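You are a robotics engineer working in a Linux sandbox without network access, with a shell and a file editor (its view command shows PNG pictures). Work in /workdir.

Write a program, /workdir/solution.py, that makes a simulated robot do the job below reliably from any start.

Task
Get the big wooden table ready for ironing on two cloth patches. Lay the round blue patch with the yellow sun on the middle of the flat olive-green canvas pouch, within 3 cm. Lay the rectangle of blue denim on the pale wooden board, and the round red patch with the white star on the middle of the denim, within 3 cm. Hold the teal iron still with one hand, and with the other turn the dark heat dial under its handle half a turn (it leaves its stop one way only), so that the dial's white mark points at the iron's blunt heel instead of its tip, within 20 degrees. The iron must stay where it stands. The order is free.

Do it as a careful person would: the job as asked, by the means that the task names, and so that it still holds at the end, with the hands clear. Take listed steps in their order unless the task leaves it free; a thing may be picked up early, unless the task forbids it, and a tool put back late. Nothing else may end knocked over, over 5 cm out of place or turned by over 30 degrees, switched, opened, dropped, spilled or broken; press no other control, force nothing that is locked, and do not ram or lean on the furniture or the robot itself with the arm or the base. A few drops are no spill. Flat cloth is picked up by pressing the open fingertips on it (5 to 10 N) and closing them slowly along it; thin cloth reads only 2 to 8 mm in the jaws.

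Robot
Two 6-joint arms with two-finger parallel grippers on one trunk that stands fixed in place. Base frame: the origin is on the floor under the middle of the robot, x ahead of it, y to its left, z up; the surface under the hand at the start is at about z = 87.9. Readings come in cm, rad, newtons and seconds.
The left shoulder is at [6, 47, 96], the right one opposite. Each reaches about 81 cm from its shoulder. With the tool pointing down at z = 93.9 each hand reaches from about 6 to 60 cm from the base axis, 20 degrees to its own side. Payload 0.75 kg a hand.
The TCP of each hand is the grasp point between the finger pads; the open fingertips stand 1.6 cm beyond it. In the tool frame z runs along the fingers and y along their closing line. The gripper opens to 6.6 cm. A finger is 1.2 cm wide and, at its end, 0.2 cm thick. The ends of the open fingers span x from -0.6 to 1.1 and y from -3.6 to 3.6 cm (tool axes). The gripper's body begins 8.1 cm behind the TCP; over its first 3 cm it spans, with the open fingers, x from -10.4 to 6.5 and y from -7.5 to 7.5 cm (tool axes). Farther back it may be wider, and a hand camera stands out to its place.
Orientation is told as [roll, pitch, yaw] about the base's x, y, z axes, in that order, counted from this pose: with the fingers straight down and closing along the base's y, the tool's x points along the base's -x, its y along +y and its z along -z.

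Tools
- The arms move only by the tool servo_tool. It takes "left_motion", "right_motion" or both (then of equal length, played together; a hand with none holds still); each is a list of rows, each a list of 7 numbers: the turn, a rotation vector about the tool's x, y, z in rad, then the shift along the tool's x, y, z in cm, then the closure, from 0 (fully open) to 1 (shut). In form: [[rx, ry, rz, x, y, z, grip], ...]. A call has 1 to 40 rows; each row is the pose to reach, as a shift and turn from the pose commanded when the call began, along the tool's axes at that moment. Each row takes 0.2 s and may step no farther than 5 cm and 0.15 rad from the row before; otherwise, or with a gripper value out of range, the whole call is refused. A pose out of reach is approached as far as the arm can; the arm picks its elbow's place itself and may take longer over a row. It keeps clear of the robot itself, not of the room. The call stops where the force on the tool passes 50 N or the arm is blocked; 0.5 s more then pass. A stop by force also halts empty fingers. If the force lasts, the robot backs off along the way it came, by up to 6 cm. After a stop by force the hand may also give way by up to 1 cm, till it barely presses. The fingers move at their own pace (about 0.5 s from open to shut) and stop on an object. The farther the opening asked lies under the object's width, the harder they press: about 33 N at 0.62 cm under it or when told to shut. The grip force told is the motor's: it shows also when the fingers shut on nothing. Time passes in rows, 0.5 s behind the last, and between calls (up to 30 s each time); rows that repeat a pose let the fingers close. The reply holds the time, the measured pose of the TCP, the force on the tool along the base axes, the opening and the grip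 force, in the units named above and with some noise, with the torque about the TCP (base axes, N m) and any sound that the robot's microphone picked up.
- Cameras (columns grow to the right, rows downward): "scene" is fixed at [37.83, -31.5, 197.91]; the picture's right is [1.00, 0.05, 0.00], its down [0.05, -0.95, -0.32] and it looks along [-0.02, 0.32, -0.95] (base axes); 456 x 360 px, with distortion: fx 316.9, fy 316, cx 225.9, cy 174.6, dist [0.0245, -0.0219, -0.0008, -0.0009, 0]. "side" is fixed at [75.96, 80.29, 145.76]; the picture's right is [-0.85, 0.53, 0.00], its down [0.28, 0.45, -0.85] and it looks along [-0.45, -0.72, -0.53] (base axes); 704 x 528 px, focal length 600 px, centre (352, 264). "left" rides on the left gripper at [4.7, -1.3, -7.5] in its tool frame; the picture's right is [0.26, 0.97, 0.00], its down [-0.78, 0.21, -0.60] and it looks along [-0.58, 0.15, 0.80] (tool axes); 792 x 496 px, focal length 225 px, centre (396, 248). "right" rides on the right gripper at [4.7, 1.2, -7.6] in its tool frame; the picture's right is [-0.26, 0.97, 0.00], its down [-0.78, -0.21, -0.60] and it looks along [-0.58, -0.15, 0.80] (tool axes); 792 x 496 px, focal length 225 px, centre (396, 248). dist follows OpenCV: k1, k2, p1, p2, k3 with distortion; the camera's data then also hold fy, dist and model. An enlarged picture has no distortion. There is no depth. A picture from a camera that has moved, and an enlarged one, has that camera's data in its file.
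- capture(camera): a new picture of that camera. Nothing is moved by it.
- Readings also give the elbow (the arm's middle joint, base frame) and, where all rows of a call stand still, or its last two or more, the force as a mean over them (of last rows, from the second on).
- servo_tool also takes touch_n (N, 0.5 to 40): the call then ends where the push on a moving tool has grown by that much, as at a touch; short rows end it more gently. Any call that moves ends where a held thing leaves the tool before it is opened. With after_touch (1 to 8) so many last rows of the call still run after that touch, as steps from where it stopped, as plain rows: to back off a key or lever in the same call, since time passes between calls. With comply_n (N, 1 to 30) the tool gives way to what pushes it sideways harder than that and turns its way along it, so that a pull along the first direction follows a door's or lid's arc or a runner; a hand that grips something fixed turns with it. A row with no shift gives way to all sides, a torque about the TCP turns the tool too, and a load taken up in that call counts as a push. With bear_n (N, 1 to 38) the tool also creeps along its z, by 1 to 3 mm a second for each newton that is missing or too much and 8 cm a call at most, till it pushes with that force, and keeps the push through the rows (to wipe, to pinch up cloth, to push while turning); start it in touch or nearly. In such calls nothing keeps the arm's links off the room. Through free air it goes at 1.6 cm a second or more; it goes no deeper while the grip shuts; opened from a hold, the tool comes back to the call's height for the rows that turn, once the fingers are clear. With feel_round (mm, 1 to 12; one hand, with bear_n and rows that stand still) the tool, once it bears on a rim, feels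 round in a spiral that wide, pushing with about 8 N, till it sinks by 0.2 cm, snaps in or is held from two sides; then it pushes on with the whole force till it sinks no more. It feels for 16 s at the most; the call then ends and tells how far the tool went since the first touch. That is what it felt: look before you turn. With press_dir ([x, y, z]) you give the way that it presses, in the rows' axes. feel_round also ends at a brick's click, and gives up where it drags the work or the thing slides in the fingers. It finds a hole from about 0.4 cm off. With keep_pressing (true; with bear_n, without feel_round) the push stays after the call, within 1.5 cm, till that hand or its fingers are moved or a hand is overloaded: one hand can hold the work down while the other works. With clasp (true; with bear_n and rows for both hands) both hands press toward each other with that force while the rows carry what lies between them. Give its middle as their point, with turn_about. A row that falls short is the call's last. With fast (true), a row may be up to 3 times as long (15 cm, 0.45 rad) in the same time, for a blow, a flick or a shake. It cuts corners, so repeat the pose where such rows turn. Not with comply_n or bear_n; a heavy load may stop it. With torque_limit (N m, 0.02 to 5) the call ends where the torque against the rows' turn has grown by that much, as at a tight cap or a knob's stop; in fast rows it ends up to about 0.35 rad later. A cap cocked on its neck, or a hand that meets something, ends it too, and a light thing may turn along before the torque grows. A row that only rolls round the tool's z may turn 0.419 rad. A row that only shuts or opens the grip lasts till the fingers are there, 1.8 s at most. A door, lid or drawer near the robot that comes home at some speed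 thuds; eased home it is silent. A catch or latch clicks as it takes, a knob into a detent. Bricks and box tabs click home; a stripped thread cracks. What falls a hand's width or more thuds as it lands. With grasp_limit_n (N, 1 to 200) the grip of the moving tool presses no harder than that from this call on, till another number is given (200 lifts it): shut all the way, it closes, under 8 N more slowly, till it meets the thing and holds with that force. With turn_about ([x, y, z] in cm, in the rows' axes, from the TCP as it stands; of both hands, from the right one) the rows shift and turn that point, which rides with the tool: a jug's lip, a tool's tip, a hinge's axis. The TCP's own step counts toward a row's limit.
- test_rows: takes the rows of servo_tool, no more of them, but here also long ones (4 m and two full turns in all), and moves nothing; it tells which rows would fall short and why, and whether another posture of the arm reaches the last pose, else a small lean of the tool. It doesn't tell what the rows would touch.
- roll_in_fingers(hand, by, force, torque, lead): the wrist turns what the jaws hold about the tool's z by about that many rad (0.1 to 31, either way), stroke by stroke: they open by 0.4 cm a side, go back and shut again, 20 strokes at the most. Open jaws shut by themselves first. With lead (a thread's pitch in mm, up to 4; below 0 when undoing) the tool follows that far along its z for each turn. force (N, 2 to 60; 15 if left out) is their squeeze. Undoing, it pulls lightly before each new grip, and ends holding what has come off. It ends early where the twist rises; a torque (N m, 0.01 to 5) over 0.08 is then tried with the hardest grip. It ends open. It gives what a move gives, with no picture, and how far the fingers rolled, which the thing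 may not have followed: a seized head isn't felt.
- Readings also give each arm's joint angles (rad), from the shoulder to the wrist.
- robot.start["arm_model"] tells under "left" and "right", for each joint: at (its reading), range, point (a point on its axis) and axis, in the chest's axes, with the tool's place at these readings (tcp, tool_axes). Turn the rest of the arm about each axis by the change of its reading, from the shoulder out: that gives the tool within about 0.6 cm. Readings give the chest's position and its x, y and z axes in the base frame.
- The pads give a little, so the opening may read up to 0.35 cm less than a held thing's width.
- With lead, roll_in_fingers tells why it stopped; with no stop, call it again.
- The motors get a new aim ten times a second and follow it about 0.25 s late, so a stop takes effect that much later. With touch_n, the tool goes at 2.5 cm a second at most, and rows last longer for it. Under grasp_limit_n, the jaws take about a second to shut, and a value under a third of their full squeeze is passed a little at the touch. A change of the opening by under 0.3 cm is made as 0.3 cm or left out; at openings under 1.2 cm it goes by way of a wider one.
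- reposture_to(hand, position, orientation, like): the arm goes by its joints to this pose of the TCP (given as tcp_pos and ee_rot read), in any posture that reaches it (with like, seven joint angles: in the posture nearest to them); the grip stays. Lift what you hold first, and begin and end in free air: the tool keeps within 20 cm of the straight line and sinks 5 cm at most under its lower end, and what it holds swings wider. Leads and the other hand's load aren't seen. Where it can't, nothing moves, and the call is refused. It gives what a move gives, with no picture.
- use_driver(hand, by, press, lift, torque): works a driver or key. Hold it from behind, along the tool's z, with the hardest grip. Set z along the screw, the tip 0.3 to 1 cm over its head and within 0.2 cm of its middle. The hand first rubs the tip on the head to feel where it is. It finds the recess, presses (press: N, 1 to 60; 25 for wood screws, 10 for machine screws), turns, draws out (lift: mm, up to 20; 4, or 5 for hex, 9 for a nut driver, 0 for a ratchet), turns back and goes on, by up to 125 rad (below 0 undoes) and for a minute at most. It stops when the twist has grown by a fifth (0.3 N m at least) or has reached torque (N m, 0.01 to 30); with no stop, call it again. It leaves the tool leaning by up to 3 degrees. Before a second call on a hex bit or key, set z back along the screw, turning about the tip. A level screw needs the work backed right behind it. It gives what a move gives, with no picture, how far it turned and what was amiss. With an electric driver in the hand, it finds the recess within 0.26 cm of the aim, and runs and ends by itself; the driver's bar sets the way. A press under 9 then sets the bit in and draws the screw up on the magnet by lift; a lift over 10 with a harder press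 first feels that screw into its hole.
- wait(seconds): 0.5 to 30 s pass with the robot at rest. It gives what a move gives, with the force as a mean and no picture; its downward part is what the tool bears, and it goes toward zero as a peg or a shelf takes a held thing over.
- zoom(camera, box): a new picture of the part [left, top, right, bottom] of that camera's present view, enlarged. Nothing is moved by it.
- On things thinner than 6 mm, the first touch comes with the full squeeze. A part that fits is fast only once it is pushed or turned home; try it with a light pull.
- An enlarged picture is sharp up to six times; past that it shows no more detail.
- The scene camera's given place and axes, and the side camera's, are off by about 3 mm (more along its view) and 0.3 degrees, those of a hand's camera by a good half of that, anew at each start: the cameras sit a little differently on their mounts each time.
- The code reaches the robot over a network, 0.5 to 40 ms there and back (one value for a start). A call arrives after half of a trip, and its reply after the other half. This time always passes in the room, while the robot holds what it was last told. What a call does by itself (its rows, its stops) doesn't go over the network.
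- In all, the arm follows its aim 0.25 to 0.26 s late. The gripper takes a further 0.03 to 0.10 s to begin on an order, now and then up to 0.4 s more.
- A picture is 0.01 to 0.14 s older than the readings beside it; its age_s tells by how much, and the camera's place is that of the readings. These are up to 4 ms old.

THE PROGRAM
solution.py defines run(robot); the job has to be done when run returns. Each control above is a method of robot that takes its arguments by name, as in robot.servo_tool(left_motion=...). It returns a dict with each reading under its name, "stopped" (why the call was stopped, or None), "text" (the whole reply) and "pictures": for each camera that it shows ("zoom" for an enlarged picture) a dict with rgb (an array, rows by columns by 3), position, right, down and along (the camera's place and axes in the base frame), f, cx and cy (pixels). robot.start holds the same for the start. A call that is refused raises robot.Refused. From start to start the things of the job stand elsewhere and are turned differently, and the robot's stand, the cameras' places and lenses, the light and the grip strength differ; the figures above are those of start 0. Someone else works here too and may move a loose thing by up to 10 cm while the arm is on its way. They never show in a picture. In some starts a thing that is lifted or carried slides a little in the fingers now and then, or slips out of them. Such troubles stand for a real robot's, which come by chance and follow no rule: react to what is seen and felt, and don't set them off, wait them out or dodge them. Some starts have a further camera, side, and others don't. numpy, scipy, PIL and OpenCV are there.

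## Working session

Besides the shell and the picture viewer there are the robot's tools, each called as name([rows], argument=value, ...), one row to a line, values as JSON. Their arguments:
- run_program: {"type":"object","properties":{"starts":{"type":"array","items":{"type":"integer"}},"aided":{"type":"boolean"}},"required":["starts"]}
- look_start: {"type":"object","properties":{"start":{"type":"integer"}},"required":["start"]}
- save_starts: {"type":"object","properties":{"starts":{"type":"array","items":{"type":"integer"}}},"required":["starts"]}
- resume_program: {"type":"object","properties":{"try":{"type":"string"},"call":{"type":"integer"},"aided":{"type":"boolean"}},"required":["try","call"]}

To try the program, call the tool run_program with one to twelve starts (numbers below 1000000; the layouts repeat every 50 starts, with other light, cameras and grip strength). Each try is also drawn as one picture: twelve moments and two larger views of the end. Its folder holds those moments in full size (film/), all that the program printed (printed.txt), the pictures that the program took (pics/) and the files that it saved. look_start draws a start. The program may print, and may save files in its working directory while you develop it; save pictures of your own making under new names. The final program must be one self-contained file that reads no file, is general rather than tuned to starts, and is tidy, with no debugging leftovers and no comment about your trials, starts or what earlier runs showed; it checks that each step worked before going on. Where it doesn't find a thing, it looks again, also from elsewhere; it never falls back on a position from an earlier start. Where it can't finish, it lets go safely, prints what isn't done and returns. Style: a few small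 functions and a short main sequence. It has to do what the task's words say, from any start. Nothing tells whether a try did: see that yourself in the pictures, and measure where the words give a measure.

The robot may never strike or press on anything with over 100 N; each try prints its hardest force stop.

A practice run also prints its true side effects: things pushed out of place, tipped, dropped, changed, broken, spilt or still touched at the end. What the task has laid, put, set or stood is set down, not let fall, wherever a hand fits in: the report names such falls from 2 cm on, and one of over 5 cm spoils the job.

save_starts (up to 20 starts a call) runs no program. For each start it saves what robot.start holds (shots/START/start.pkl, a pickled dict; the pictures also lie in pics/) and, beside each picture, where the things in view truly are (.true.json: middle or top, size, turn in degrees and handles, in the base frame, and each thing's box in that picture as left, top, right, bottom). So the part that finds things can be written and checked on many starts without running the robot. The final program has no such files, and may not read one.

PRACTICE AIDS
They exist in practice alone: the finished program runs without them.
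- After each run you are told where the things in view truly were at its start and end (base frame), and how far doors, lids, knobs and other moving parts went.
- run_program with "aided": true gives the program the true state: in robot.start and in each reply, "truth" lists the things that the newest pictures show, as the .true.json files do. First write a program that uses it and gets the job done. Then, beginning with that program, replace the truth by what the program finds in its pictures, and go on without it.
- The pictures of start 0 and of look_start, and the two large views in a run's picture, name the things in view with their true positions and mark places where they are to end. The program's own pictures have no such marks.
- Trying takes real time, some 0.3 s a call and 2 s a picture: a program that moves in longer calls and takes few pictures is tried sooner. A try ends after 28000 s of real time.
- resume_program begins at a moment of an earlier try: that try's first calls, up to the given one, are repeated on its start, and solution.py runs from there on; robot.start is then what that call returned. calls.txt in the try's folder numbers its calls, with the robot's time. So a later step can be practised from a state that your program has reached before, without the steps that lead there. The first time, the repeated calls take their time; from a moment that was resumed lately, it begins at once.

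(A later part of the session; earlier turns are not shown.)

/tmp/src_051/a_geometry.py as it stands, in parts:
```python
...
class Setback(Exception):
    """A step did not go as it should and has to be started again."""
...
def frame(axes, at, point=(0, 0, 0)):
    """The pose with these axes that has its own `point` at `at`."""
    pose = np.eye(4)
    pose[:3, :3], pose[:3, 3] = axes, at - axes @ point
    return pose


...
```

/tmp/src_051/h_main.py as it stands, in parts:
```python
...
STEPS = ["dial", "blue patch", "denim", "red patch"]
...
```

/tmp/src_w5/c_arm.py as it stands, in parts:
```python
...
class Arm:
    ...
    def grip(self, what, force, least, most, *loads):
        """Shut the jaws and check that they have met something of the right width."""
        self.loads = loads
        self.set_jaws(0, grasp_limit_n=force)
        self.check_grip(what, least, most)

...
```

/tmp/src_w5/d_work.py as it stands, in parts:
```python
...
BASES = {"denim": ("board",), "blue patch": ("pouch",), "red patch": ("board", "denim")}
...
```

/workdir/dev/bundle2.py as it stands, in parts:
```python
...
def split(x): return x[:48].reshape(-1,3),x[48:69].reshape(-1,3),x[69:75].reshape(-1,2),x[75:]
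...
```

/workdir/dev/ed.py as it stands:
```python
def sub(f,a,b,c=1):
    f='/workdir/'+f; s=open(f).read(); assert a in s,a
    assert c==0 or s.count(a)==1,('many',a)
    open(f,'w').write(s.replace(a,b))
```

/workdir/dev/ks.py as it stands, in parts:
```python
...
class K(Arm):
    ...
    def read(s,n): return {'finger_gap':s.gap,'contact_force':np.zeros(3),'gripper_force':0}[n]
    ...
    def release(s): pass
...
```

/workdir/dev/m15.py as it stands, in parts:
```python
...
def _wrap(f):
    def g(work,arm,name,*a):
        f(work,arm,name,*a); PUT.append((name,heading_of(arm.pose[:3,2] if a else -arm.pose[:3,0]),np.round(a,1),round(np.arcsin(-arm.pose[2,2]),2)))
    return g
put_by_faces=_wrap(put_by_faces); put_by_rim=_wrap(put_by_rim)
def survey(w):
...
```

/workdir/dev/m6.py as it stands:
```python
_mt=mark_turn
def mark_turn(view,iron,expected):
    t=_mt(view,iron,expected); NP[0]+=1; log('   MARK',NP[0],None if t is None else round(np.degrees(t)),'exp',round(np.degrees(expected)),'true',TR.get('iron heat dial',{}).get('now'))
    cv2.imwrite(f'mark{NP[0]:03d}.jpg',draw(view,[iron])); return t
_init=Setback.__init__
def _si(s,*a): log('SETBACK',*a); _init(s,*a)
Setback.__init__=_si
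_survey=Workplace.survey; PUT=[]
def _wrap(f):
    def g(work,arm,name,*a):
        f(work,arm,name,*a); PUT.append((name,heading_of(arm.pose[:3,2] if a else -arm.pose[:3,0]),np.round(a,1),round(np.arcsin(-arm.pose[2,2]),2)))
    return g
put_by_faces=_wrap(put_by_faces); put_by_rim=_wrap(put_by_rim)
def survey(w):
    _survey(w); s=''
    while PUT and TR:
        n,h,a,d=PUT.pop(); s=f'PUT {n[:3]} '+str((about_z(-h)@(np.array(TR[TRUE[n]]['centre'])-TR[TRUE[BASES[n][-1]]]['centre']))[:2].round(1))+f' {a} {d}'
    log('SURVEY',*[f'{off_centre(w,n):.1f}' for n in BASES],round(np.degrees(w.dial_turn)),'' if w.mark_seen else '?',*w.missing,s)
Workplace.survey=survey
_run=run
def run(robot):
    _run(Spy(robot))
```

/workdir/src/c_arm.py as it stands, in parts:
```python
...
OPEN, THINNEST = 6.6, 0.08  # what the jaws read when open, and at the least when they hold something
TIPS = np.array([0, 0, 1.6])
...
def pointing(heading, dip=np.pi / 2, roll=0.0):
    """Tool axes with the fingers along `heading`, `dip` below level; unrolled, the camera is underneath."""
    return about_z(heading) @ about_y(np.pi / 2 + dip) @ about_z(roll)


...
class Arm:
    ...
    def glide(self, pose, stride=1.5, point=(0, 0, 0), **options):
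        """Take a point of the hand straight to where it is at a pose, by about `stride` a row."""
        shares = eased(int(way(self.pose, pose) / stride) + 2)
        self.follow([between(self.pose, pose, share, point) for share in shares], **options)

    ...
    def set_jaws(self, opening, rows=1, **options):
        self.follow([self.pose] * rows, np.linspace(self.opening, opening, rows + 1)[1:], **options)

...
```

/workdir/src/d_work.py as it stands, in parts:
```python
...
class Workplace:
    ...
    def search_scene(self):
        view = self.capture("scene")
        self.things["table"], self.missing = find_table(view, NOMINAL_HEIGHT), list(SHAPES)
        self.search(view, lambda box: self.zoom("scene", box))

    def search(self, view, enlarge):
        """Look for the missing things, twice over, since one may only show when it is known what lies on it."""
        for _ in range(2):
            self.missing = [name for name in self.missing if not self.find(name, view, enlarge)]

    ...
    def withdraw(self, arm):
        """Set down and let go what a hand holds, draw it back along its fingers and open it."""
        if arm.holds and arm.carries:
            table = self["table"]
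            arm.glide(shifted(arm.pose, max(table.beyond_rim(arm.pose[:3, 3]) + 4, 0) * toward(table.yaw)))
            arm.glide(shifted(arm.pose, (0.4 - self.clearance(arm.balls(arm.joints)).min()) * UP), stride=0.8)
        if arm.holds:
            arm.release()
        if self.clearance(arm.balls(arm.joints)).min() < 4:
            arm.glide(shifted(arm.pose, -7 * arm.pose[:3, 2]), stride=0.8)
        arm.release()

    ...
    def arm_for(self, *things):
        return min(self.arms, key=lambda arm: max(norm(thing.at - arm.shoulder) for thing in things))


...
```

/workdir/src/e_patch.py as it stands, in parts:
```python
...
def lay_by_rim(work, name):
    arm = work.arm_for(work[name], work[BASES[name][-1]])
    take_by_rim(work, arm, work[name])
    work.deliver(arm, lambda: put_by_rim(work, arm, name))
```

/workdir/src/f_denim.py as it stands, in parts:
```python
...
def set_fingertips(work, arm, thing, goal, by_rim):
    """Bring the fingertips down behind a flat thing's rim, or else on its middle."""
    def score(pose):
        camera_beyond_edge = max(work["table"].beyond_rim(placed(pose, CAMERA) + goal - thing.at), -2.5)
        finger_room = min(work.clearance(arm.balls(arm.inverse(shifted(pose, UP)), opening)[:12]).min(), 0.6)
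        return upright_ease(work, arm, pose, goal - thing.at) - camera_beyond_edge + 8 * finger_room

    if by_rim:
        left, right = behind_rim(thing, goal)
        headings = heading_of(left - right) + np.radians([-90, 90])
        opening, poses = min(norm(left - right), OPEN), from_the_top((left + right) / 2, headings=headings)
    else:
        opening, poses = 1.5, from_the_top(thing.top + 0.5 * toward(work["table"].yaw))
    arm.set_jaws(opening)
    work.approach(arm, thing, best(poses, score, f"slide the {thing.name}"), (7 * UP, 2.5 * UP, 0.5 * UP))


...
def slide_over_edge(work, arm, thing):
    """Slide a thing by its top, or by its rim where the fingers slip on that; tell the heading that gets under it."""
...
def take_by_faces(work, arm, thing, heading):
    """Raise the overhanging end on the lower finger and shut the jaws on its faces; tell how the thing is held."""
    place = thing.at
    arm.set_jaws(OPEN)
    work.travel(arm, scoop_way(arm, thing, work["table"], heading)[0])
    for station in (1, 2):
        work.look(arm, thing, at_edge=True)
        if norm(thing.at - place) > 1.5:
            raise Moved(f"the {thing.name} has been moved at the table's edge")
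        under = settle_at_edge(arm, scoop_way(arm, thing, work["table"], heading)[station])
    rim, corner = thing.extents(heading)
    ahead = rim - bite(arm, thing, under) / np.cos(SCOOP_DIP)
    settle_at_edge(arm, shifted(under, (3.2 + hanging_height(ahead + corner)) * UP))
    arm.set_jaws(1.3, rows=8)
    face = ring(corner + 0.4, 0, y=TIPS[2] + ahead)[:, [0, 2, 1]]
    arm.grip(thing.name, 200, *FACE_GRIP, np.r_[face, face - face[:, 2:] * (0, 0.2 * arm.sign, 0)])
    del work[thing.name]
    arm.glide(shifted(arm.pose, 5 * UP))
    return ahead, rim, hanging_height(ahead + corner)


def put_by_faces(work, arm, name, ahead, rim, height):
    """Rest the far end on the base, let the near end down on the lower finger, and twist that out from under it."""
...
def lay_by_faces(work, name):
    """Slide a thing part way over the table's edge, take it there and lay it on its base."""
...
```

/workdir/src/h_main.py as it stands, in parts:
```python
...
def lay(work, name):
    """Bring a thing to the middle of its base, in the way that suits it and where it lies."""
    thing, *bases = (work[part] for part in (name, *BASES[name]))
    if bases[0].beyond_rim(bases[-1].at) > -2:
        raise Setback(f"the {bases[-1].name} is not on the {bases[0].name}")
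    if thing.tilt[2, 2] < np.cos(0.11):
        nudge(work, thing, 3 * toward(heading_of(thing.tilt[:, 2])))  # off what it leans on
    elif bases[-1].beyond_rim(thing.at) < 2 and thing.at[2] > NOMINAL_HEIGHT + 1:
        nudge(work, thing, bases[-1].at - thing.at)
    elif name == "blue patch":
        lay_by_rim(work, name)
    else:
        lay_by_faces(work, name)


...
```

run_program(starts=[19,25,11,22,0,3,14,27], aided=true)

```text
start 19: the program ran to its end; ended at 116 s after 60 calls; force stops 0; side effects: none; picture: runs/056_start19/film.png
truly, at the start (base frame, cm): iron-on patch middle [38.9, 47.8, 87.7], turned -143.0 degrees; stiff canvas pouch middle [47.4, 35.2, 88.6], turned -174.0 degrees; stiffened denim cuff middle [36.7, -26.7, 87.7], turned -16.0 degrees; sanded sign board middle [51.1, -21.7, 88.6], turned -91.0 degrees; sew-on patch middle [34.1, -12.3, 87.7], turned 93.0 degrees; iron middle [43.8, 6.5, 95.1], turned -40.0 degrees; iron heat dial middle [44.9, 5.6, 95.5], turned to 0.0 degrees (shut 0.0, open 270.0); yarn core middle [64.9, -43.9, 90.1], turned -91.0 degrees; thread cone middle [66.8, -50.9, 93.3], turned -141.0 degrees; thread cone middle [66.4, 14.1, 93.3], turned 113.0 degrees; yarn core middle [65.0, -37.9, 90.1], turned -91.0 degrees
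truly, at the end (base frame, cm): iron-on patch middle [47.8, 35.6, 89.7], turned -149.0 degrees; stiff canvas pouch middle [47.4, 35.2, 88.6], turned -174.0 degrees; stiffened denim cuff middle [36.7, -26.7, 87.7], turned -16.0 degrees; sanded sign board middle [51.1, -21.7, 88.6], turned -91.0 degrees; sew-on patch middle [34.1, -12.3, 87.7], turned 93.0 degrees; iron middle [43.8, 6.5, 95.1], turned -40.0 degrees; iron heat dial middle [44.9, 5.6, 95.5], turned to 0.0 degrees (shut 0.0, open 270.0)
truly, parts that move: iron heat dial turns from 0 (shut) to 270 (open) degrees: 0 at the start, 0 to 0 on the way, 0 at the end
The table is ready for ironing.

start 25: the program ran to its end; ended at 120 s after 59 calls; force stops 0; side effects: none; picture: runs/056_start25/film.png
truly, at the start (base frame, cm): iron-on patch middle [36.1, 32.0, 88.8], turned 63.0 degrees; stiff canvas pouch middle [47.6, 39.0, 89.6], turned 87.0 degrees; stiffened denim cuff middle [38.4, -38.4, 88.8], turned -87.0 degrees; sanded sign board middle [53.4, -25.8, 89.6], turned 98.0 degrees; sew-on patch middle [33.3, -15.8, 88.8], turned 132.0 degrees; iron middle [44.4, 5.1, 96.2], turned 20.0 degrees; iron heat dial middle [45.8, 5.6, 96.5], turned to 0.0 degrees (shut 0.0, open 270.0)
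truly, at the end (base frame, cm): iron-on patch middle [47.9, 39.4, 90.8], turned 78.0 degrees; stiff canvas pouch middle [47.6, 39.0, 89.6], turned 87.0 degrees; stiffened denim cuff middle [38.4, -38.4, 88.8], turned -87.0 degrees; sanded sign board middle [53.4, -25.8, 89.6], turned 98.0 degrees; sew-on patch middle [33.3, -15.8, 88.8], turned 132.0 degrees; iron middle [44.4, 5.1, 96.2], turned 20.0 degrees; iron heat dial middle [45.8, 5.6, 96.5], turned to 0.0 degrees (shut 0.0, open 270.0)
truly, parts that move: iron heat dial turns from 0 (shut) to 270 (open) degrees: 0 at the start, 0 to 0 on the way, 0 at the end
The table is ready for ironing.

start 11: the program ran to its end; ended at 118 s after 63 calls; force stops 0; side effects: none; picture: runs/056_start11/film.png
truly, at the start (base frame, cm): iron-on patch middle [39.3, 49.8, 89.1], turned -78.0 degrees; stiff canvas pouch middle [52.7, 39.7, 90.0], turned -176.0 degrees; stiffened denim cuff middle [37.0, -20.9, 89.1], turned -132.0 degrees; sanded sign board middle [52.9, -15.3, 90.0], turned -91.0 degrees; sew-on patch middle [36.1, -6.6, 89.1], turned 52.0 degrees; iron middle [45.8, 6.7, 96.5], turned -9.0 degrees; iron heat dial middle [47.3, 6.5, 96.9], turned to 0.0 degrees (shut 0.0, open 270.0); thread cone middle [68.3, -44.6, 94.7], turned -142.0 degrees
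truly, at the end (base frame, cm): iron-on patch middle [53.8, 39.9, 91.1], turned -90.0 degrees; stiff canvas pouch middle [52.7, 39.7, 90.0], turned -176.0 degrees; stiffened denim cuff middle [37.0, -20.9, 89.1], turned -132.0 degrees; sanded sign board middle [52.9, -15.3, 90.0], turned -91.0 degrees; sew-on patch middle [36.1, -6.6, 89.1], turned 52.0 degrees; iron middle [45.8, 6.7, 96.5], turned -9.0 degrees; iron heat dial middle [47.3, 6.5, 96.9], turned to 0.0 degrees (shut 0.0, open 270.0)
truly, parts that move: iron heat dial turns from 0 (shut) to 270 (open) degrees: 0 at the start, 0 to 0 on the way, 0 at the end
The table is ready for ironing.

start 22: the program ran to its end; ended at 112 s after 60 calls; force stops 0; side effects: none; picture: runs/056_start22/film.png
truly, at the start (base frame, cm): iron-on patch middle [33.5, 38.7, 87.3], turned -20.0 degrees; stiff canvas pouch middle [50.4, 42.1, 88.2], turned -98.0 degrees; stiffened denim cuff middle [37.2, -22.2, 87.3], turned -57.0 degrees; sanded sign board middle [53.1, -18.8, 88.2], turned -88.0 degrees; sew-on patch middle [35.9, -10.1, 87.3], turned -42.0 degrees; iron middle [43.1, 19.7, 94.7], turned 1.0 degrees; iron heat dial middle [44.6, 19.7, 95.1], turned to 0.0 degrees (shut 0.0, open 270.0)
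truly, at the end (base frame, cm): iron-on patch middle [51.3, 42.7, 89.3], turned -25.0 degrees; stiff canvas pouch middle [50.4, 42.1, 88.2], turned -98.0 degrees; stiffened denim cuff middle [37.2, -22.2, 87.3], turned -57.0 degrees; sanded sign board middle [53.1, -18.8, 88.2], turned -88.0 degrees; sew-on patch middle [35.9, -10.1, 87.3], turned -42.0 degrees; iron middle [43.1, 19.7, 94.7], turned 1.0 degrees; iron heat dial middle [44.6, 19.7, 95.1], turned to 0.0 degrees (shut 0.0, open 270.0)
truly, parts that move: iron heat dial turns from 0 (shut) to 270 (open) degrees: 0 at the start, 0 to 0 on the way, 0 at the end
The table is ready for ironing.

start 0: the program ran to its end; ended at 121 s after 61 calls; force stops 0; side effects: none; picture: runs/056_start0/film.png
truly, at the start (base frame, cm): iron-on patch middle [38.1, 28.9, 88.1], turned -131.0 degrees; stiff canvas pouch middle [48.2, 42.4, 88.9], turned -15.0 degrees; stiffened denim cuff middle [27.9, -36.7, 88.1], turned 171.0 degrees; sanded sign board middle [45.9, -24.2, 88.9], turned -96.0 degrees; sew-on patch middle [33.8, -7.6, 88.1], turned 72.0 degrees; iron middle [44.6, 13.6, 95.5], turned 172.0 degrees; iron heat dial middle [43.1, 13.8, 95.8], turned to 0.0 degrees (shut 0.0, open 270.0); yarn core middle [57.6, -47.5, 90.4], turned -96.0 degrees; thread cone middle [58.9, -54.7, 93.7], turned -146.0 degrees; yarn core middle [58.2, -41.5, 90.4], turned -96.0 degrees; yarn core middle [58.8, -35.6, 90.4], turned -96.0 degrees; thread cone middle [64.5, 10.1, 93.7], turned 108.0 degrees
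truly, at the end (base frame, cm): iron-on patch middle [48.0, 42.9, 90.1], turned -90.0 degrees; stiff canvas pouch middle [48.2, 42.4, 88.9], turned -15.0 degrees; stiffened denim cuff middle [27.9, -36.7, 88.1], turned 171.0 degrees; sanded sign board middle [45.9, -24.2, 88.9], turned -96.0 degrees; sew-on patch middle [33.8, -7.6, 88.1], turned 72.0 degrees; iron middle [44.6, 13.6, 95.5], turned 172.0 degrees; iron heat dial middle [43.1, 13.8, 95.8], turned to 0.0 degrees (shut 0.0, open 270.0); thread cone middle [58.9, -54.7, 93.7], turned -146.0 degrees
truly, parts that move: iron heat dial turns from 0 (shut) to 270 (open) degrees: 0 at the start, 0 to 0 on the way, 0 at the end
The table is ready for ironing.

start 3: the program ran to its end; ended at 128 s after 60 calls; force stops 0; side effects: none; picture: runs/056_start3/film.png
truly, at the start (base frame, cm): iron-on patch middle [46.1, 27.6, 87.2], turned -58.0 degrees; stiff canvas pouch middle [59.3, 35.0, 88.1], turned -91.0 degrees; stiffened denim cuff middle [42.2, -32.6, 87.2], turned -89.0 degrees; sanded sign board middle [56.9, -31.6, 88.1], turned -96.0 degrees; sew-on patch middle [44.7, -18.6, 87.2], turned -105.0 degrees; iron middle [53.6, 2.8, 94.6], turned -145.0 degrees; iron heat dial middle [52.4, 2.0, 95.0], turned to 0.0 degrees (shut 0.0, open 270.0)
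truly, at the end (base frame, cm): iron-on patch middle [59.3, 35.2, 89.2], turned -39.0 degrees; stiff canvas pouch middle [59.3, 35.0, 88.1], turned -91.0 degrees; stiffened denim cuff middle [42.2, -32.6, 87.2], turned -89.0 degrees; sanded sign board middle [56.9, -31.6, 88.1], turned -96.0 degrees; sew-on patch middle [44.7, -18.6, 87.2], turned -105.0 degrees; iron middle [53.6, 2.8, 94.6], turned -145.0 degrees; iron heat dial middle [52.4, 2.0, 95.0], turned to 0.0 degrees (shut 0.0, open 270.0)
truly, parts that move: iron heat dial turns from 0 (shut) to 270 (open) degrees: 0 at the start, 0 to 0 on the way, 0 at the end
The table is ready for ironing.

start 14: the program ran to its end; ended at 109 s after 57 calls; force stops 0; side effects: none; picture: runs/056_start14/film.png
truly, at the start (base frame, cm): iron-on patch middle [35.1, 35.3, 87.7], turned 109.0 degrees; stiff canvas pouch middle [39.4, 49.6, 88.6], turned -113.0 degrees; stiffened denim cuff middle [27.0, -27.1, 87.7], turned -179.0 degrees; sanded sign board middle [44.9, -17.9, 88.6], turned -95.0 degrees; sew-on patch middle [29.2, -11.4, 87.7], turned -72.0 degrees; iron middle [38.0, 11.5, 95.2], turned -62.0 degrees; iron heat dial middle [38.7, 10.2, 95.5], turned to 0.0 degrees (shut 0.0, open 270.0); thread cone middle [58.3, -48.2, 93.3], turned -145.0 degrees; yarn core middle [56.9, -41.1, 90.1], turned -95.0 degrees; yarn core middle [57.4, -35.1, 90.1], turned -95.0 degrees; thread cone middle [63.0, 16.6, 93.3], turned 109.0 degrees; thread cone middle [62.2, 7.6, 93.3], turned 22.0 degrees; yarn core middle [58.0, -29.1, 90.1], turned -95.0 degrees; wound bobbin middle [62.9, 26.0, 88.5], turned -95.0 degrees
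truly, at the end (base frame, cm): iron-on patch middle [39.9, 50.2, 89.7], turned 162.0 degrees; stiff canvas pouch middle [39.4, 49.6, 88.6], turned -113.0 degrees; stiffened denim cuff middle [27.0, -27.1, 87.7], turned -179.0 degrees; sanded sign board middle [44.9, -17.9, 88.6], turned -95.0 degrees; sew-on patch middle [29.2, -11.4, 87.7], turned -72.0 degrees; iron middle [38.0, 11.5, 95.2], turned -62.0 degrees; iron heat dial middle [38.7, 10.2, 95.5], turned to 0.0 degrees (shut 0.0, open 270.0)
truly, parts that move: iron heat dial turns from 0 (shut) to 270 (open) degrees: 0 at the start, 0 to 0 on the way, 0 at the end
The table is ready for ironing.

start 27: the program ran to its end; ended at 109 s after 59 calls; force stops 0; side effects: none; picture: runs/056_start27/film.png
truly, at the start (base frame, cm): iron-on patch middle [29.9, 29.0, 88.1], turned 58.0 degrees; stiff canvas pouch middle [45.0, 38.3, 89.0], turned 110.0 degrees; stiffened denim cuff middle [39.8, -39.6, 88.1], turned -89.0 degrees; sanded sign board middle [54.6, -40.0, 89.0], turned -84.0 degrees; sew-on patch middle [49.5, -20.0, 88.1], turned -88.0 degrees; iron middle [43.3, 4.1, 95.5], turned 33.0 degrees; iron heat dial middle [44.5, 5.0, 95.9], turned to 0.0 degrees (shut 0.0, open 270.0); leather label middle [55.4, 47.8, 88.1], turned -83.0 degrees; leather label middle [54.4, 56.2, 88.1], turned -84.0 degrees; leather label middle [56.4, 39.4, 88.1], turned -82.0 degrees; leather label middle [61.9, 48.5, 88.1], turned -84.0 degrees; leather label middle [60.9, 57.0, 88.1], turned -81.0 degrees
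truly, at the end (base frame, cm): iron-on patch middle [45.7, 38.2, 90.1], turned 59.0 degrees; stiff canvas pouch middle [45.0, 38.3, 89.0], turned 110.0 degrees; stiffened denim cuff middle [39.8, -39.6, 88.1], turned -89.0 degrees; sanded sign board middle [54.6, -40.0, 89.0], turned -84.0 degrees; sew-on patch middle [49.5, -20.0, 88.1], turned -88.0 degrees; iron middle [43.3, 4.1, 95.5], turned 33.0 degrees; iron heat dial middle [44.5, 5.0, 95.9], turned to 0.0 degrees (shut 0.0, open 270.0); badge blank with artwork middle [52.0, 78.2, 88.7], turned -83.0 degrees; leather label middle [54.4, 56.2, 88.1], turned -84.0 degrees
truly, parts that move: iron heat dial turns from 0 (shut) to 270 (open) degrees: 0 at the start, 0 to 0 on the way, 0 at the end
The table is ready for ironing.
```

```bash
cd /workdir; dev/sm 056
```

```text
== 056_start0
4 16.6 21.8 29.6 0 ? 
54 0.6 21.8 29.6 0 ? PUT blu [0.2 0.5] [2.4 3.6 1. ] 1.21
== 056_start11
4 16.9 17.0 14.5 0 ? 
56 1.2 17.0 14.5 0 ? PUT blu [ 1.1 -0.1] [2.8 3.6 1.2] 1.2
== 056_start14
4 14.8 20.0 15.7 0 ? 
50 1.0 20.0 15.7 0 ? PUT blu [ 0.8 -0.1] [2.7 3.6 1.1] 1.2
== 056_start19
4 15.2 15.2 14.5 0 ? 
53 0.6 15.2 14.5 0 ? PUT blu [0.5 0.3] [2.9 3.6 1.2] 1.21
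== 056_start22
4 17.2 16.3 12.1 0 ? 
53 1.1 16.3 12.1 0 ? PUT blu [1.  0.3] [2.3 3.6 0.9] 1.21
== 056_start25
4 13.4 19.5 23.2 0 ? 
52 0.6 19.5 23.2 0 ? PUT blu [0.5 0.2] [2.5 3.6 1. ] 1.21
== 056_start27
4 17.7 14.8 21.9 0 ? 
52 0.7 14.8 22.0 0 ? PUT blu [ 0.7 -0.3] [2.2 3.6 0.8] 1.21
== 056_start3
5 15.0 14.6 14.2 0 ? 
53 0.2 14.6 14.2 0 ? PUT blu [0.  0.2] [2.4 3.6 1. ] 1.2
```

```bash
cd /workdir; for s in 11 19 22; do echo == $s; grep -A14 "set_jaws<grip" runs/056_start$s/log.txt | grep -v "err \|fit " | cut -c1-200; done; grep -l "not in the jaws" runs/05[0-3]*/log.txt | while read f; do echo $f; grep "not in the jaws" $f; done
```

```text
== 11
44 80.2 l set_jaws<grip<take_by_faces 1 [-0.  0. -0.  1.] [32.18, 35.12, 92.86] F [2.6, -2.6, -3.9] gap 0.19 32.6 
45 81.7 l glide<take_by_faces<lay_by_faces 5 [ 0.2  3.7 -3.   1. ] [31.91, 34.9, 97.43] F [2.9, -1.3, -9.4] gap 0.19 33.0 
46 85.2 l glide<put_by_faces<deliver 14 [-1.7 11.4 15.   1. ] [49.6, 40.65, 98.01] F [-11.5, 2.9, 0.8] gap 0.19 32.5 
  look 18 [-0. -0. -0.] [ 0.7 -0.4  0. ] pouch m0.99 s0.51 at [53.  39.8] 4 d0.0 true [52.7, 39.7, 90.0] yaw -176.0 tilt 0 
48 87.3 l glide<settle<put_by_faces 4 [ 0.4 -2.7  2.   1. ] [49.84, 40.93, 95.2] F [-0.4, -2.1, 5.8] gap 0.19 32.4 
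49 90.4 l set_jaws<put_by_faces<deliver 12 [ 0. -0.  0.  0.] [49.77, 40.98, 94.98] F [-2.0, 0.6, 2.2] gap 6.59 0.0 
50 91.5 l glide<settle<put_by_faces 3 [-0.4  1.4  0.8  0. ] [51.01, 41.05, 95.35] F [-11.4, 1.8, 2.8] gap 6.59 0.1 
51 92.4 l glide<settle<put_by_faces 2 [ 0.4 -1.1  0.1  0. ] [50.76, 41.18, 94.85] F [0.8, 0.9, 6.4] gap 6.59 0.0 
52 93.4 l glide<settle<put_by_faces 2 [-0.2  1.4 -0.6  0. ] [50.85, 41.23, 95.0] F [-2.8, 4.5, -5.3] gap 6.59 0.0 
== 19
42 79.3 l set_jaws<grip<take_by_faces 1 [ 0.  0. -0.  1.] [29.94, 36.73, 92.2] F [-3.8, 5.7, -0.7] gap 0.2 27.6 
43 80.8 l glide<take_by_faces<lay_by_faces 5 [-0.1  4.1 -3.   1. ] [30.03, 36.57, 96.97] F [1.0, 1.6, -9.9] gap 0.2 28.1 
44 83.7 l glide<put_by_faces<deliver 11 [-9.2  6.4  9.9  1. ] [44.45, 33.8, 97.01] F [-8.0, 4.7, 0.9] gap 0.2 27.9 
  look 17 [0.1 0.  0.1] [-0.1  0.3 -0.1] pouch m1.00 s0.50 at [47.2 37. ] 6 d0.3 true [47.4, 35.2, 88.6] yaw -174.0 tilt 0 
46 85.7 l glide<settle<put_by_faces 4 [ 1.  -2.9  1.7  1. ] [44.38, 34.31, 94.12] F [2.9, -0.2, 6.9] gap 0.2 28.1 
47 89.2 l set_jaws<put_by_faces<deliver 12 [ 0. -0.  0.  0.] [44.34, 34.34, 94.08] F [0.0, 0.2, -1.0] gap 6.57 0.0 
48 90.1 l glide<settle<put_by_faces 2 [-0.5  1.   0.9  0. ] [45.13, 34.54, 93.85] F [-10.7, 6.0, 1.6] gap 6.57 0.1 
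49 98.6 l glide<put_by_faces<deliver 40 [ 2.9 -0.8 -0.6  0. ] [43.45, 36.9, 92.33] F [-1.6, -0.3, -9.6] gap 6.57 0.0 
50 100.1 l glide<put_by_faces<deliver 5 [0.1 0.  0.  0. ] [43.35, 36.84, 92.32] F [-1.0, -1.1, -8.3] gap 6.57 0.2 
51 102.6 l glide<put_by_faces<deliver 10 [-0.  -0.3 -5.   0. ] [41.72, 36.34, 97.02] F [-0.1, 1.9, -10.0] gap 6.57 0.0 
== 22
42 74.6 l set_jaws<grip<take_by_faces 1 [ 0. -0.  0.  1.] [30.31, 33.4, 92.24] F [0.9, -3.3, -4.6] gap 0.18 33.9 
43 76.1 l glide<take_by_faces<lay_by_faces 5 [ 0.1  4.2 -2.7  1. ] [30.33, 33.55, 97.05] F [3.3, -1.1, -10.8] gap 0.18 32.1 
44 79.8 l glide<put_by_faces<deliver 15 [ 1.4  9.9 17.4  1. ] [48.33, 41.53, 96.37] F [-11.1, 2.5, 0.9] gap 0.18 33.0 
  look 17 [-0.  -0.9  0.1] [2.2 2.  0.2] pouch m0.76 s0.45 at [50.2 41.4] 82 d0.3 true [50.4, 42.1, 88.2] yaw -98.0 tilt 0 
46 81.9 l glide<settle<put_by_faces 4 [ 0.9 -2.3  2.   1. ] [48.78, 42.23, 93.98] F [0.0, -2.0, 5.8] gap 0.18 33.4 
47 85.5 l set_jaws<put_by_faces<deliver 12 [ 0.  0. -0.  0.] [48.72, 42.23, 93.9] F [-2.3, -1.0, -0.1] gap 6.6 0.0 
48 86.5 l glide<settle<put_by_faces 2 [-0.2  1.   0.5  0. ] [49.4, 42.51, 94.07] F [-10.3, 1.1, 3.8] gap 6.6 0.1 
49 87.4 l glide<settle<put_by_faces 2 [ 0.3 -0.8 -0.1  0. ] [49.24, 42.57, 93.88] F [2.2, 2.1, 4.2] gap 6.6 0.1 
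50 95.9 l glide<put_by_faces<deliver 40 [ 4.  -1.1  0.1  0. ] [47.23, 46.24, 92.43] F [-13.0, 0.5, -1.4] gap 6.6 0.0 
51 97.4 l glide<put_by_faces<deliver 5 [0.2 0.  0.  0. ] [47.13, 46.19, 92.35] F [-11.2, 0.0, -0.4] gap 6.6 0.0 
runs/051_start25/log.txt
SETBACK the blue patch is not in the jaws, which read 0.0 cm
runs/053_start19/log.txt
SETBACK the blue patch is not in the jaws, which read 0.0 cm
runs/053_start75/log.txt
SETBACK the blue patch is not in the jaws, which read 0.1 cm
SETBACK the blue patch is not in the jaws, which read 0.0 cm
SETBACK the blue patch is not in the jaws, which read 0.0 cm
```

```bash
cd /workdir; grep -H "arm was stopped" runs/0[345]*/log.txt | cut -c1-200 | sed 's/runs.//; s/.log.txt:SETBACK//' | head -40; ls runs | sed 's/_start/ /' | awk '$1>=44{a[$1]=a[$1]" "$2} END{for(k in a) print k":"a[k]}' | sort
```

```text
045_start27 the left arm was stopped: stopped in row 15 (left hand): the held thing left the tool; the commanded pose is now the measured one
045_start27 the left arm was stopped: stopped in row 2 (left hand): the force on the tool passed its limit at 57 N (the readings are from after the stop); the commanded pose is no
047_start11 the left arm was stopped: stopped in row 14 (left hand): the held thing left the tool; the commanded pose is now the measured one
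047_start4 the right arm was stopped: stopped in row 3 (right hand): the force on the tool passed its limit at 50 N (the readings are from after the stop); the commanded pose is n
051_start19 the left arm was stopped: stopped in row 10 (left hand): the held thing left the tool; the commanded pose is now the measured one
051_start22 the left arm was stopped: stopped in row 9 (left hand): the held thing left the tool; the commanded pose is now the measured one
052_start0 the right arm was stopped: it fell short
052_start25 the left arm was stopped: stopped in row 1 (left hand): the held thing left the tool; the commanded pose is now the measured one
053_start19 the left arm was stopped: stopped in row 12 (left hand): the held thing left the tool; the commanded pose is now the measured one
053_start22 the left arm was stopped: stopped in row 4 (left hand): the held thing left the tool; the commanded pose is now the measured one
053_start75 the left arm was stopped: stopped in row 1 (left hand): the held thing left the tool; the commanded pose is now the measured one
044: 0
045: 1 16 2 27 29 9
046: 27
047: 10 11 27 4 5 6 7 8
048: 11
049: 10 4 7 8
050: 2 4 6 7
051: 12 13 14 15 17 18 19 20 21 22 23 25
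052: 0 13 18 19 24 25 26 28 3 57 71 73
053: 10 104 111 13 18 19 22 25 26 60 7 75
054: 19 25 75
055: 0 11 14 16 19 22 25 27 28 3 7 75
056: 0 11 14 19 22 25 27 3
```

```bash
cd /workdir; rm -rf /tmp/src_056; cp -r src /tmp/src_056; cp -r src dev/src_056_with_rim; python3 - <<'E'
import sys,re; sys.path.insert(0,'dev')
from ed import sub
e=open('src/e_patch.py').read(); f=open('src/f_denim.py').read(); n=open('src/f_nudge.py').read()
def fn(src,name):
    m=re.search(r'^def '+name+r'\(.*?(?=^def |\Z)',src,re.S|re.M); return m.group(0).rstrip('\n')+'\n\n\n'
slide='''# ---------------------------------------------------------------- sliding a flat thing

HEADINGS = np.radians(np.arange(-180, 180, 15))
LEANS = (0, 0.15, -0.15, 0.3, -0.3, -0.45)
INSET = 1.5  # how far inside the table's edge a thing's middle stays while its end overhangs
EDGE_SPAN = 44  # how far to either side the edge is used; beyond that the table may end


def from_the_top(spot, headings=HEADINGS):
    """Upright and leaning poses with the fingertips at a spot."""
    return [frame(pointing(heading, np.pi / 2 - lean), spot, TIPS) for heading in headings for lean in LEANS]


'''+fn(e,'upright_ease')+''.join(fn(f,k) for k in 'behind_rim set_fingertips slide next_stop slide_over_edge'.split())+fn(n,'nudge')
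lay='''# ---------------------------------------------------------------- lifting and laying a flat thing

FACE_GRIP = (THINNEST, 0.8)
SCOOP_DIP = 0.6


'''+''.join(fn(f,k) for k in 'lower_tip scoop bite scoop_way best_scoop hanging_height settle_at_edge take_by_faces put_by_faces'.split())+'''def carry_over(work, name):
    """Slide a thing part way over the table's edge, take it there and lay it on its base, wherever that is by then."""
    thing = work[name]
    arm = work.arm_for(thing, work[BASES[name][-1]])
    hold = take_by_faces(work, arm, thing, slide_over_edge(work, arm, thing))
    lifted = arm.pose
    for _ in range(3):
        try:
            return put_by_faces(work, arm, name, *hold)
        except Moved:
            arm.glide(lifted)
            work.search_scene()
    raise Setback(f"the {BASES[name][-1]} is not to be found")


'''
import os
for k in('e_patch','f_denim','f_nudge'): os.remove(f'src/{k}.py')
open('src/e_slide.py','w').write(slide); open('src/f_lay.py','w').write(lay)
sub('src/e_slide.py','from_the_top((left + right) / 2, headings=headings)','from_the_top((left + right) / 2, headings)')
d=open('src/d_work.py').read()
d=re.sub(r'    def deliver\(.*?(?=    def withdraw)','',d,flags=re.S); d=d.replace('arm.release()','arm.set_jaws(OPEN)'); open('src/d_work.py','w').write(d)
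c=open('src/c_arm.py').read()
c=re.sub(r'    def release\(.*?(?=    def check_grip)','',c,flags=re.S); open('src/c_arm.py','w').write(c)
sub('src/h_main.py','''    elif name == "blue patch":
        lay_by_rim(work, name)
    else:
        lay_by_faces(work, name)
''','''    else:
        carry_over(work, name)
''')
for m in('m6','m9','m12'):
    s=open(f'dev/{m}.py').read().replace('; put_by_rim=_wrap(put_by_rim)',''); open(f'dev/{m}.py','w').write(s)
E
sed -i '/FACES/d' dev/ks.py; sed -n '/def withdraw/,/def park/p' src/d_work.py; cat dev/mk; grep -n "PATCH_RADIUS\|carries\|loads" src/*
```

```text
    def withdraw(self, arm):
        """Set down and let go what a hand holds, draw it back along its fingers and open it."""
        if arm.holds and arm.carries:
            table = self["table"]
            arm.glide(shifted(arm.pose, max(table.beyond_rim(arm.pose[:3, 3]) + 4, 0) * toward(table.yaw)))
            arm.glide(shifted(arm.pose, (0.4 - self.clearance(arm.balls(arm.joints)).min()) * UP), stride=0.8)
        if arm.holds:
            arm.set_jaws(OPEN)
        if self.clearance(arm.balls(arm.joints)).min() < 4:
            arm.glide(shifted(arm.pose, -7 * arm.pose[:3, 2]), stride=0.8)
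        arm.set_jaws(OPEN)

    def park(self, arm):
#!/bin/bash
cd /workdir; if [ -z "$1" ]; then cat src/*.py > solution.py; else cat src/*.py dev/aid.py dev/dbg.py dev/$1.py > solution.py; fi; python3 -m py_compile solution.py && wc -l solution.py
src/a_geometry.py:118:PATCH_RADIUS, BASE_HEIGHT = 3.6, 2.0
src/a_geometry.py:119:DISC = np.vstack([ring(PATCH_RADIUS - 0.1, 0.03), ring(PATCH_RADIUS, 0.15), ring(PATCH_RADIUS - 0.1, 0.3)])
src/c_arm.py:42:        self.carries = False  # whether what it has last gripped is to be lifted
src/c_arm.py:43:        self.loads = ()  # the room which that takes, as corners in the tool's axes
src/c_arm.py:107:        held = [placed(self.pose, load) for load in self.loads if self.holds]
src/c_arm.py:186:    def grip(self, what, force, least, most, *loads):
src/c_arm.py:188:        self.carries, self.loads = what in BASES, loads
src/d_work.py:157:        if arm.holds and arm.carries:
```

```bash
cd /workdir; python3 - <<'E'
import sys,re; sys.path.insert(0,'dev')
from ed import sub
sub('src/c_arm.py','''        self.carries = False  # whether what it has last gripped is to be lifted
        self.loads = ()  # the room which that takes, as corners in the tool's axes
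''','''        self.loads = ()  # the room taken by what it has last gripped to carry, as corners in the tool's axes
''')
sub('src/c_arm.py','self.carries, self.loads = what in BASES, loads','self.loads = loads')
sub('src/d_work.py','arm.holds and arm.carries','arm.holds and arm.loads')
E
cp dev/m6.py dev/m16.py; cat >> dev/m16.py <<'E'

STEPS[:]=STEPS[1:]; FAILED=set(); _pbf=put_by_faces
def put_by_faces(work,arm,name,*a):
    if name not in FAILED: FAILED.add(name); raise Setback('test')
    _pbf(work,arm,name,*a)
E
dev/mk m16
```

```text
1328 solution.py
```

run_program(starts=[0,71,26,9], aided=true)

```text
start 0: the program ran to its end; ended at 1260 s after 801 calls; force stops 0; side effects: cuff tipped; cuff on the floor; cuff was dropped, not set down; picture: runs/057_start0/film.png
truly, at the start (base frame, cm): iron-on patch middle [38.1, 28.9, 88.1], turned -131.0 degrees; stiff canvas pouch middle [48.2, 42.4, 88.9], turned -15.0 degrees; stiffened denim cuff middle [27.9, -36.7, 88.1], turned 171.0 degrees; sanded sign board middle [45.9, -24.2, 88.9], turned -96.0 degrees; sew-on patch middle [33.8, -7.6, 88.1], turned 72.0 degrees; iron middle [44.6, 13.6, 95.5], turned 172.0 degrees; iron heat dial middle [43.1, 13.8, 95.8], turned to 0.0 degrees (shut 0.0, open 270.0); yarn core middle [57.6, -47.5, 90.4], turned -96.0 degrees; thread cone middle [58.9, -54.7, 93.7], turned -146.0 degrees; yarn core middle [58.2, -41.5, 90.4], turned -96.0 degrees; yarn core middle [58.8, -35.6, 90.4], turned -96.0 degrees; thread cone middle [64.5, 10.1, 93.7], turned 108.0 degrees
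truly, at the end (base frame, cm): iron-on patch middle [48.0, 42.8, 90.1], turned -88.0 degrees; stiff canvas pouch middle [48.2, 42.4, 88.9], turned -15.0 degrees; stiffened denim cuff middle [18.9, -29.0, 0.1], turned -12.0 degrees; sanded sign board middle [45.9, -24.2, 88.9], turned -96.0 degrees; sew-on patch middle [33.8, -7.6, 88.1], turned 72.0 degrees; iron middle [44.6, 13.6, 95.5], turned 172.0 degrees; iron heat dial middle [43.1, 13.8, 95.8], turned to 0.0 degrees (shut 0.0, open 270.0); thread cone middle [58.9, -54.7, 93.7], turned -146.0 degrees
truly, parts that move: iron heat dial turns from 0 (shut) to 270 (open) degrees: 0 at the start, 0 to 0 on the way, 0 at the end
Setback: test.
Setback: test.
Setback: the denim is nowhere to be seen.
Setback: the denim is nowhere to be seen.
Setback: the denim is nowhere to be seen.
Setback: the denim is nowhere to be seen.
Setback: the denim is nowhere to be seen.
Setback: the denim is nowhere to be seen.
Setback: the denim is nowhere to be seen.
Setback: the denim is nowhere to be seen.
Setback: the denim is nowhere to be seen.
Setback: the denim is nowhere to be seen.
Setback: the denim is nowhere to be seen.
Setback: the denim is nowhere to be seen.
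Setback: the denim is nowhere to be seen.
Setback: the denim is nowhere to be seen.
Setback: the denim is nowhere to be seen.
Setback: the denim is nowhere to be seen.
Setback: the denim is nowhere to be seen.
Setback: the denim is nowhere to be seen.
Setback: the denim is nowhere to be seen.
Not done: denim, red patch.

start 71: the program ran to its end; ended at 521 s after 277 calls; force stops 0; side effects: none; picture: runs/057_start71/film.png
truly, at the start (base frame, cm): iron-on patch middle [33.2, 32.2, 88.5], turned -98.0 degrees; stiff canvas pouch middle [46.3, 38.9, 89.4], turned 103.0 degrees; stiffened denim cuff middle [39.3, -36.7, 88.5], turned 17.0 degrees; sanded sign board middle [53.9, -22.8, 89.4], turned -85.0 degrees; sew-on patch middle [36.3, -20.1, 88.5], turned -23.0 degrees; iron middle [44.4, 12.7, 95.9], turned -157.0 degrees; iron heat dial middle [43.0, 12.1, 96.3], turned to 0.0 degrees (shut 0.0, open 270.0); thread cone middle [65.6, 14.4, 94.1], turned 119.0 degrees
truly, at the end (base frame, cm): iron-on patch middle [47.1, 39.1, 90.5], turned -88.0 degrees; stiff canvas pouch middle [46.3, 38.9, 89.4], turned 103.0 degrees; stiffened denim cuff middle [53.6, -23.4, 90.5], turned 90.0 degrees; sanded sign board middle [53.9, -22.8, 89.4], turned -85.0 degrees; sew-on patch middle [53.7, -23.0, 90.8], turned -33.0 degrees; iron middle [44.4, 12.7, 95.9], turned -157.0 degrees; iron heat dial middle [43.0, 12.1, 96.3], turned to 0.0 degrees (shut 0.0, open 270.0); badge blank with artwork middle [55.7, 70.3, 89.1], turned -85.0 degrees
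truly, parts that move: iron heat dial turns from 0 (shut) to 270 (open) degrees: 0 at the start, 0 to 0 on the way, 0 at the end
Setback: test.
Setback: test.
Setback: test.
The table is ready for ironing.

start 26: the program ran to its end; ended at 582 s after 290 calls; force stops 0; side effects: none; picture: runs/057_start26/film.png
truly, at the start (base frame, cm): iron-on patch middle [31.8, 42.0, 88.2], turned 132.0 degrees; stiff canvas pouch middle [47.3, 38.8, 89.1], turned 77.0 degrees; stiffened denim cuff middle [30.2, -19.7, 88.2], turned -10.0 degrees; sanded sign board middle [45.3, -17.8, 89.1], turned 93.0 degrees; sew-on patch middle [33.5, -8.9, 88.2], turned 6.0 degrees; iron middle [39.3, 8.9, 95.6], turned 147.0 degrees; iron heat dial middle [38.0, 9.7, 96.0], turned to 0.0 degrees (shut 0.0, open 270.0); thread cone middle [61.3, -46.6, 93.8], turned -143.0 degrees; yarn core middle [59.5, -39.5, 90.6], turned -92.0 degrees; yarn core middle [59.8, -33.5, 90.6], turned -92.0 degrees; thread cone middle [62.9, 18.4, 93.8], turned 112.0 degrees; thread cone middle [62.5, 9.4, 93.8], turned 24.0 degrees; yarn core middle [60.0, -27.5, 90.6], turned -92.0 degrees; wound bobbin middle [62.3, 27.8, 89.0], turned -92.0 degrees
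truly, at the end (base frame, cm): iron-on patch middle [47.5, 39.2, 90.2], turned 149.0 degrees; stiff canvas pouch middle [47.3, 38.8, 89.1], turned 77.0 degrees; stiffened denim cuff middle [45.1, -18.4, 90.2], turned 57.0 degrees; sanded sign board middle [45.3, -17.8, 89.1], turned 93.0 degrees; sew-on patch middle [45.5, -18.8, 90.5], turned -17.0 degrees; iron middle [39.3, 8.9, 95.6], turned 147.0 degrees; iron heat dial middle [38.0, 9.7, 96.0], turned to 0.0 degrees (shut 0.0, open 270.0)
truly, parts that move: iron heat dial turns from 0 (shut) to 270 (open) degrees: 0 at the start, 0 to 0 on the way, 0 at the end
Setback: test.
Setback: test.
Setback: test.
The table is ready for ironing.

start 9: the program ran to its end; ended at 583 s after 317 calls; force stops 0; side effects: none; picture: runs/057_start9/film.png
truly, at the start (base frame, cm): iron-on patch middle [36.8, 36.1, 87.8], turned -38.0 degrees; stiff canvas pouch middle [53.4, 33.3, 88.7], turned 91.0 degrees; stiffened denim cuff middle [39.8, -38.4, 87.8], turned 134.0 degrees; sanded sign board middle [55.5, -25.3, 88.7], turned -90.0 degrees; sew-on patch middle [32.3, -6.2, 87.8], turned -176.0 degrees; iron middle [46.8, 6.9, 95.2], turned 75.0 degrees; iron heat dial middle [47.2, 8.3, 95.6], turned to 0.0 degrees (shut 0.0, open 270.0)
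truly, at the end (base frame, cm): iron-on patch middle [51.9, 32.4, 89.8], turned -34.0 degrees; stiff canvas pouch middle [53.4, 33.3, 88.7], turned 91.0 degrees; stiffened denim cuff middle [55.8, -25.5, 89.8], turned 179.0 degrees; sanded sign board middle [55.5, -25.3, 88.7], turned -90.0 degrees; sew-on patch middle [56.3, -26.0, 90.1], turned 155.0 degrees; iron middle [46.8, 6.9, 95.2], turned 75.0 degrees; iron heat dial middle [47.2, 8.3, 95.6], turned to 0.0 degrees (shut 0.0, open 270.0)
truly, parts that move: iron heat dial turns from 0 (shut) to 270 (open) degrees: 0 at the start, 0 to 0 on the way, 0 at the end; bobbin winder power switch turns from 0 (shut) to 90 (open) degrees: 0 at the start, 0 to 0 on the way, 0 at the end; yarn winder crank turns from 0 (shut) to 360 (open) degrees: 0 at the start, 0 to 0 on the way, 0 at the end
Setback: test.
Setback: test.
Setback: test.
The table is ready for ironing.
```

```bash
cd /workdir; dev/sm 057
```

```text
== 057_start0
6 16.6 21.8 29.6 0 ? 
59 SETBACK test
67 19.4 21.8 29.6 0 ? 
118 0.5 21.8 29.6 0 ? PUT blu [0.1 0.4] [2.3 3.6 0.9] 1.21
155 SETBACK test
193 0.5 inf inf 0 ? denim 
193 SETBACK the denim is nowhere to be seen
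225 0.5 inf inf 0 ? denim 
225 SETBACK the denim is nowhere to be seen
257 0.5 inf inf 0 ? denim 
257 SETBACK the denim is nowhere to be seen
289 0.5 inf inf 0 ? denim 
289 SETBACK the denim is nowhere to be seen
321 0.5 inf inf 0 ? denim 
321 SETBACK the denim is nowhere to be seen
353 0.5 inf inf 0 ? denim 
353 SETBACK the denim is nowhere to be seen
385 0.5 inf inf 0 ? denim 
385 SETBACK the denim is nowhere to be seen
417 0.5 inf inf 0 ? denim 
417 SETBACK the denim is nowhere to be seen
449 0.5 inf inf 0 ? denim 
449 SETBACK the denim is nowhere to be seen
481 0.5 inf inf 0 ? denim 
481 SETBACK the denim is nowhere to be seen
513 0.5 inf inf 0 ? denim 
513 SETBACK the denim is nowhere to be seen
545 0.5 inf inf 0 ? denim 
545 SETBACK the denim is nowhere to be seen
577 0.5 inf inf 0 ? denim 
577 SETBACK the denim is nowhere to be seen
609 0.5 inf inf 0 ? denim 
609 SETBACK the denim is nowhere to be seen
641 0.5 inf inf 0 ? denim 
641 SETBACK the denim is nowhere to be seen
673 0.5 inf inf 0 ? denim 
673 SETBACK the denim is nowhere to be seen
705 0.5 inf inf 0 ? denim 
705 SETBACK the denim is nowhere to be seen
737 0.5 inf inf 0 ? denim 
737 SETBACK the denim is nowhere to be seen
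769 0.5 inf inf 0 ? denim 
769 SETBACK the denim is nowhere to be seen
801 0.5 inf inf 0 ? denim 
== 057_start26
6 15.7 15.2 11.2 0 ? 
46 SETBACK test
54 15.2 15.2 11.2 0 ? 
101 0.6 15.2 11.2 0 ? PUT blu [0.4 0.2] [2.5 3.6 1. ] 1.21
136 SETBACK test
144 0.6 17.5 14.3 0 ? 
192 0.6 0.6 15.0 0 ? PUT den [-0.2 -0.6] [4.1 6.7 3.8] 1.21
229 SETBACK test
237 0.6 0.6 16.3 0 ? 
283 0.6 0.6 0.6 0 ? PUT red [ 0.5 -0.1] [2.2 3.6 0.9] 1.2
== 057_start71
6 14.8 20.3 16.9 0 ? 
41 SETBACK test
49 13.9 20.3 16.9 0 ? 
97 0.7 20.3 16.9 0 ? PUT blu [ 0.8 -0. ] [2.3 3.6 0.9] 1.21
131 SETBACK test
139 0.7 24.4 18.8 0 ? 
176 0.7 0.6 17.7 0 ? PUT den [-0.3 -0.6] [3.  5.5 2.5] 1.22
213 SETBACK test
221 0.7 0.6 18.4 0 ? 
270 0.7 0.6 0.4 0 ? PUT red [0.1 0.4] [1.5 3.6 0.5] 1.2
== 057_start9
6 16.7 20.5 33.0 0 ? 
45 SETBACK test
53 21.9 20.5 33.0 0 ? 
99 1.6 20.5 33.0 0 ? PUT blu [-1.7 -0.5] [2.6 3.6 1.1] 1.21
170 SETBACK test
178 1.6 24.9 19.1 0 ? 
229 1.6 0.5 30.4 0 ? PUT den [ 0.3 -0.2] [2.  4.3 1.2] 1.21
268 SETBACK test
276 1.6 0.5 33.9 0 ? 
310 1.6 0.5 0.7 0 ? PUT red [ 0.7 -0.2] [2.6 3.6 1.1] 1.21
```

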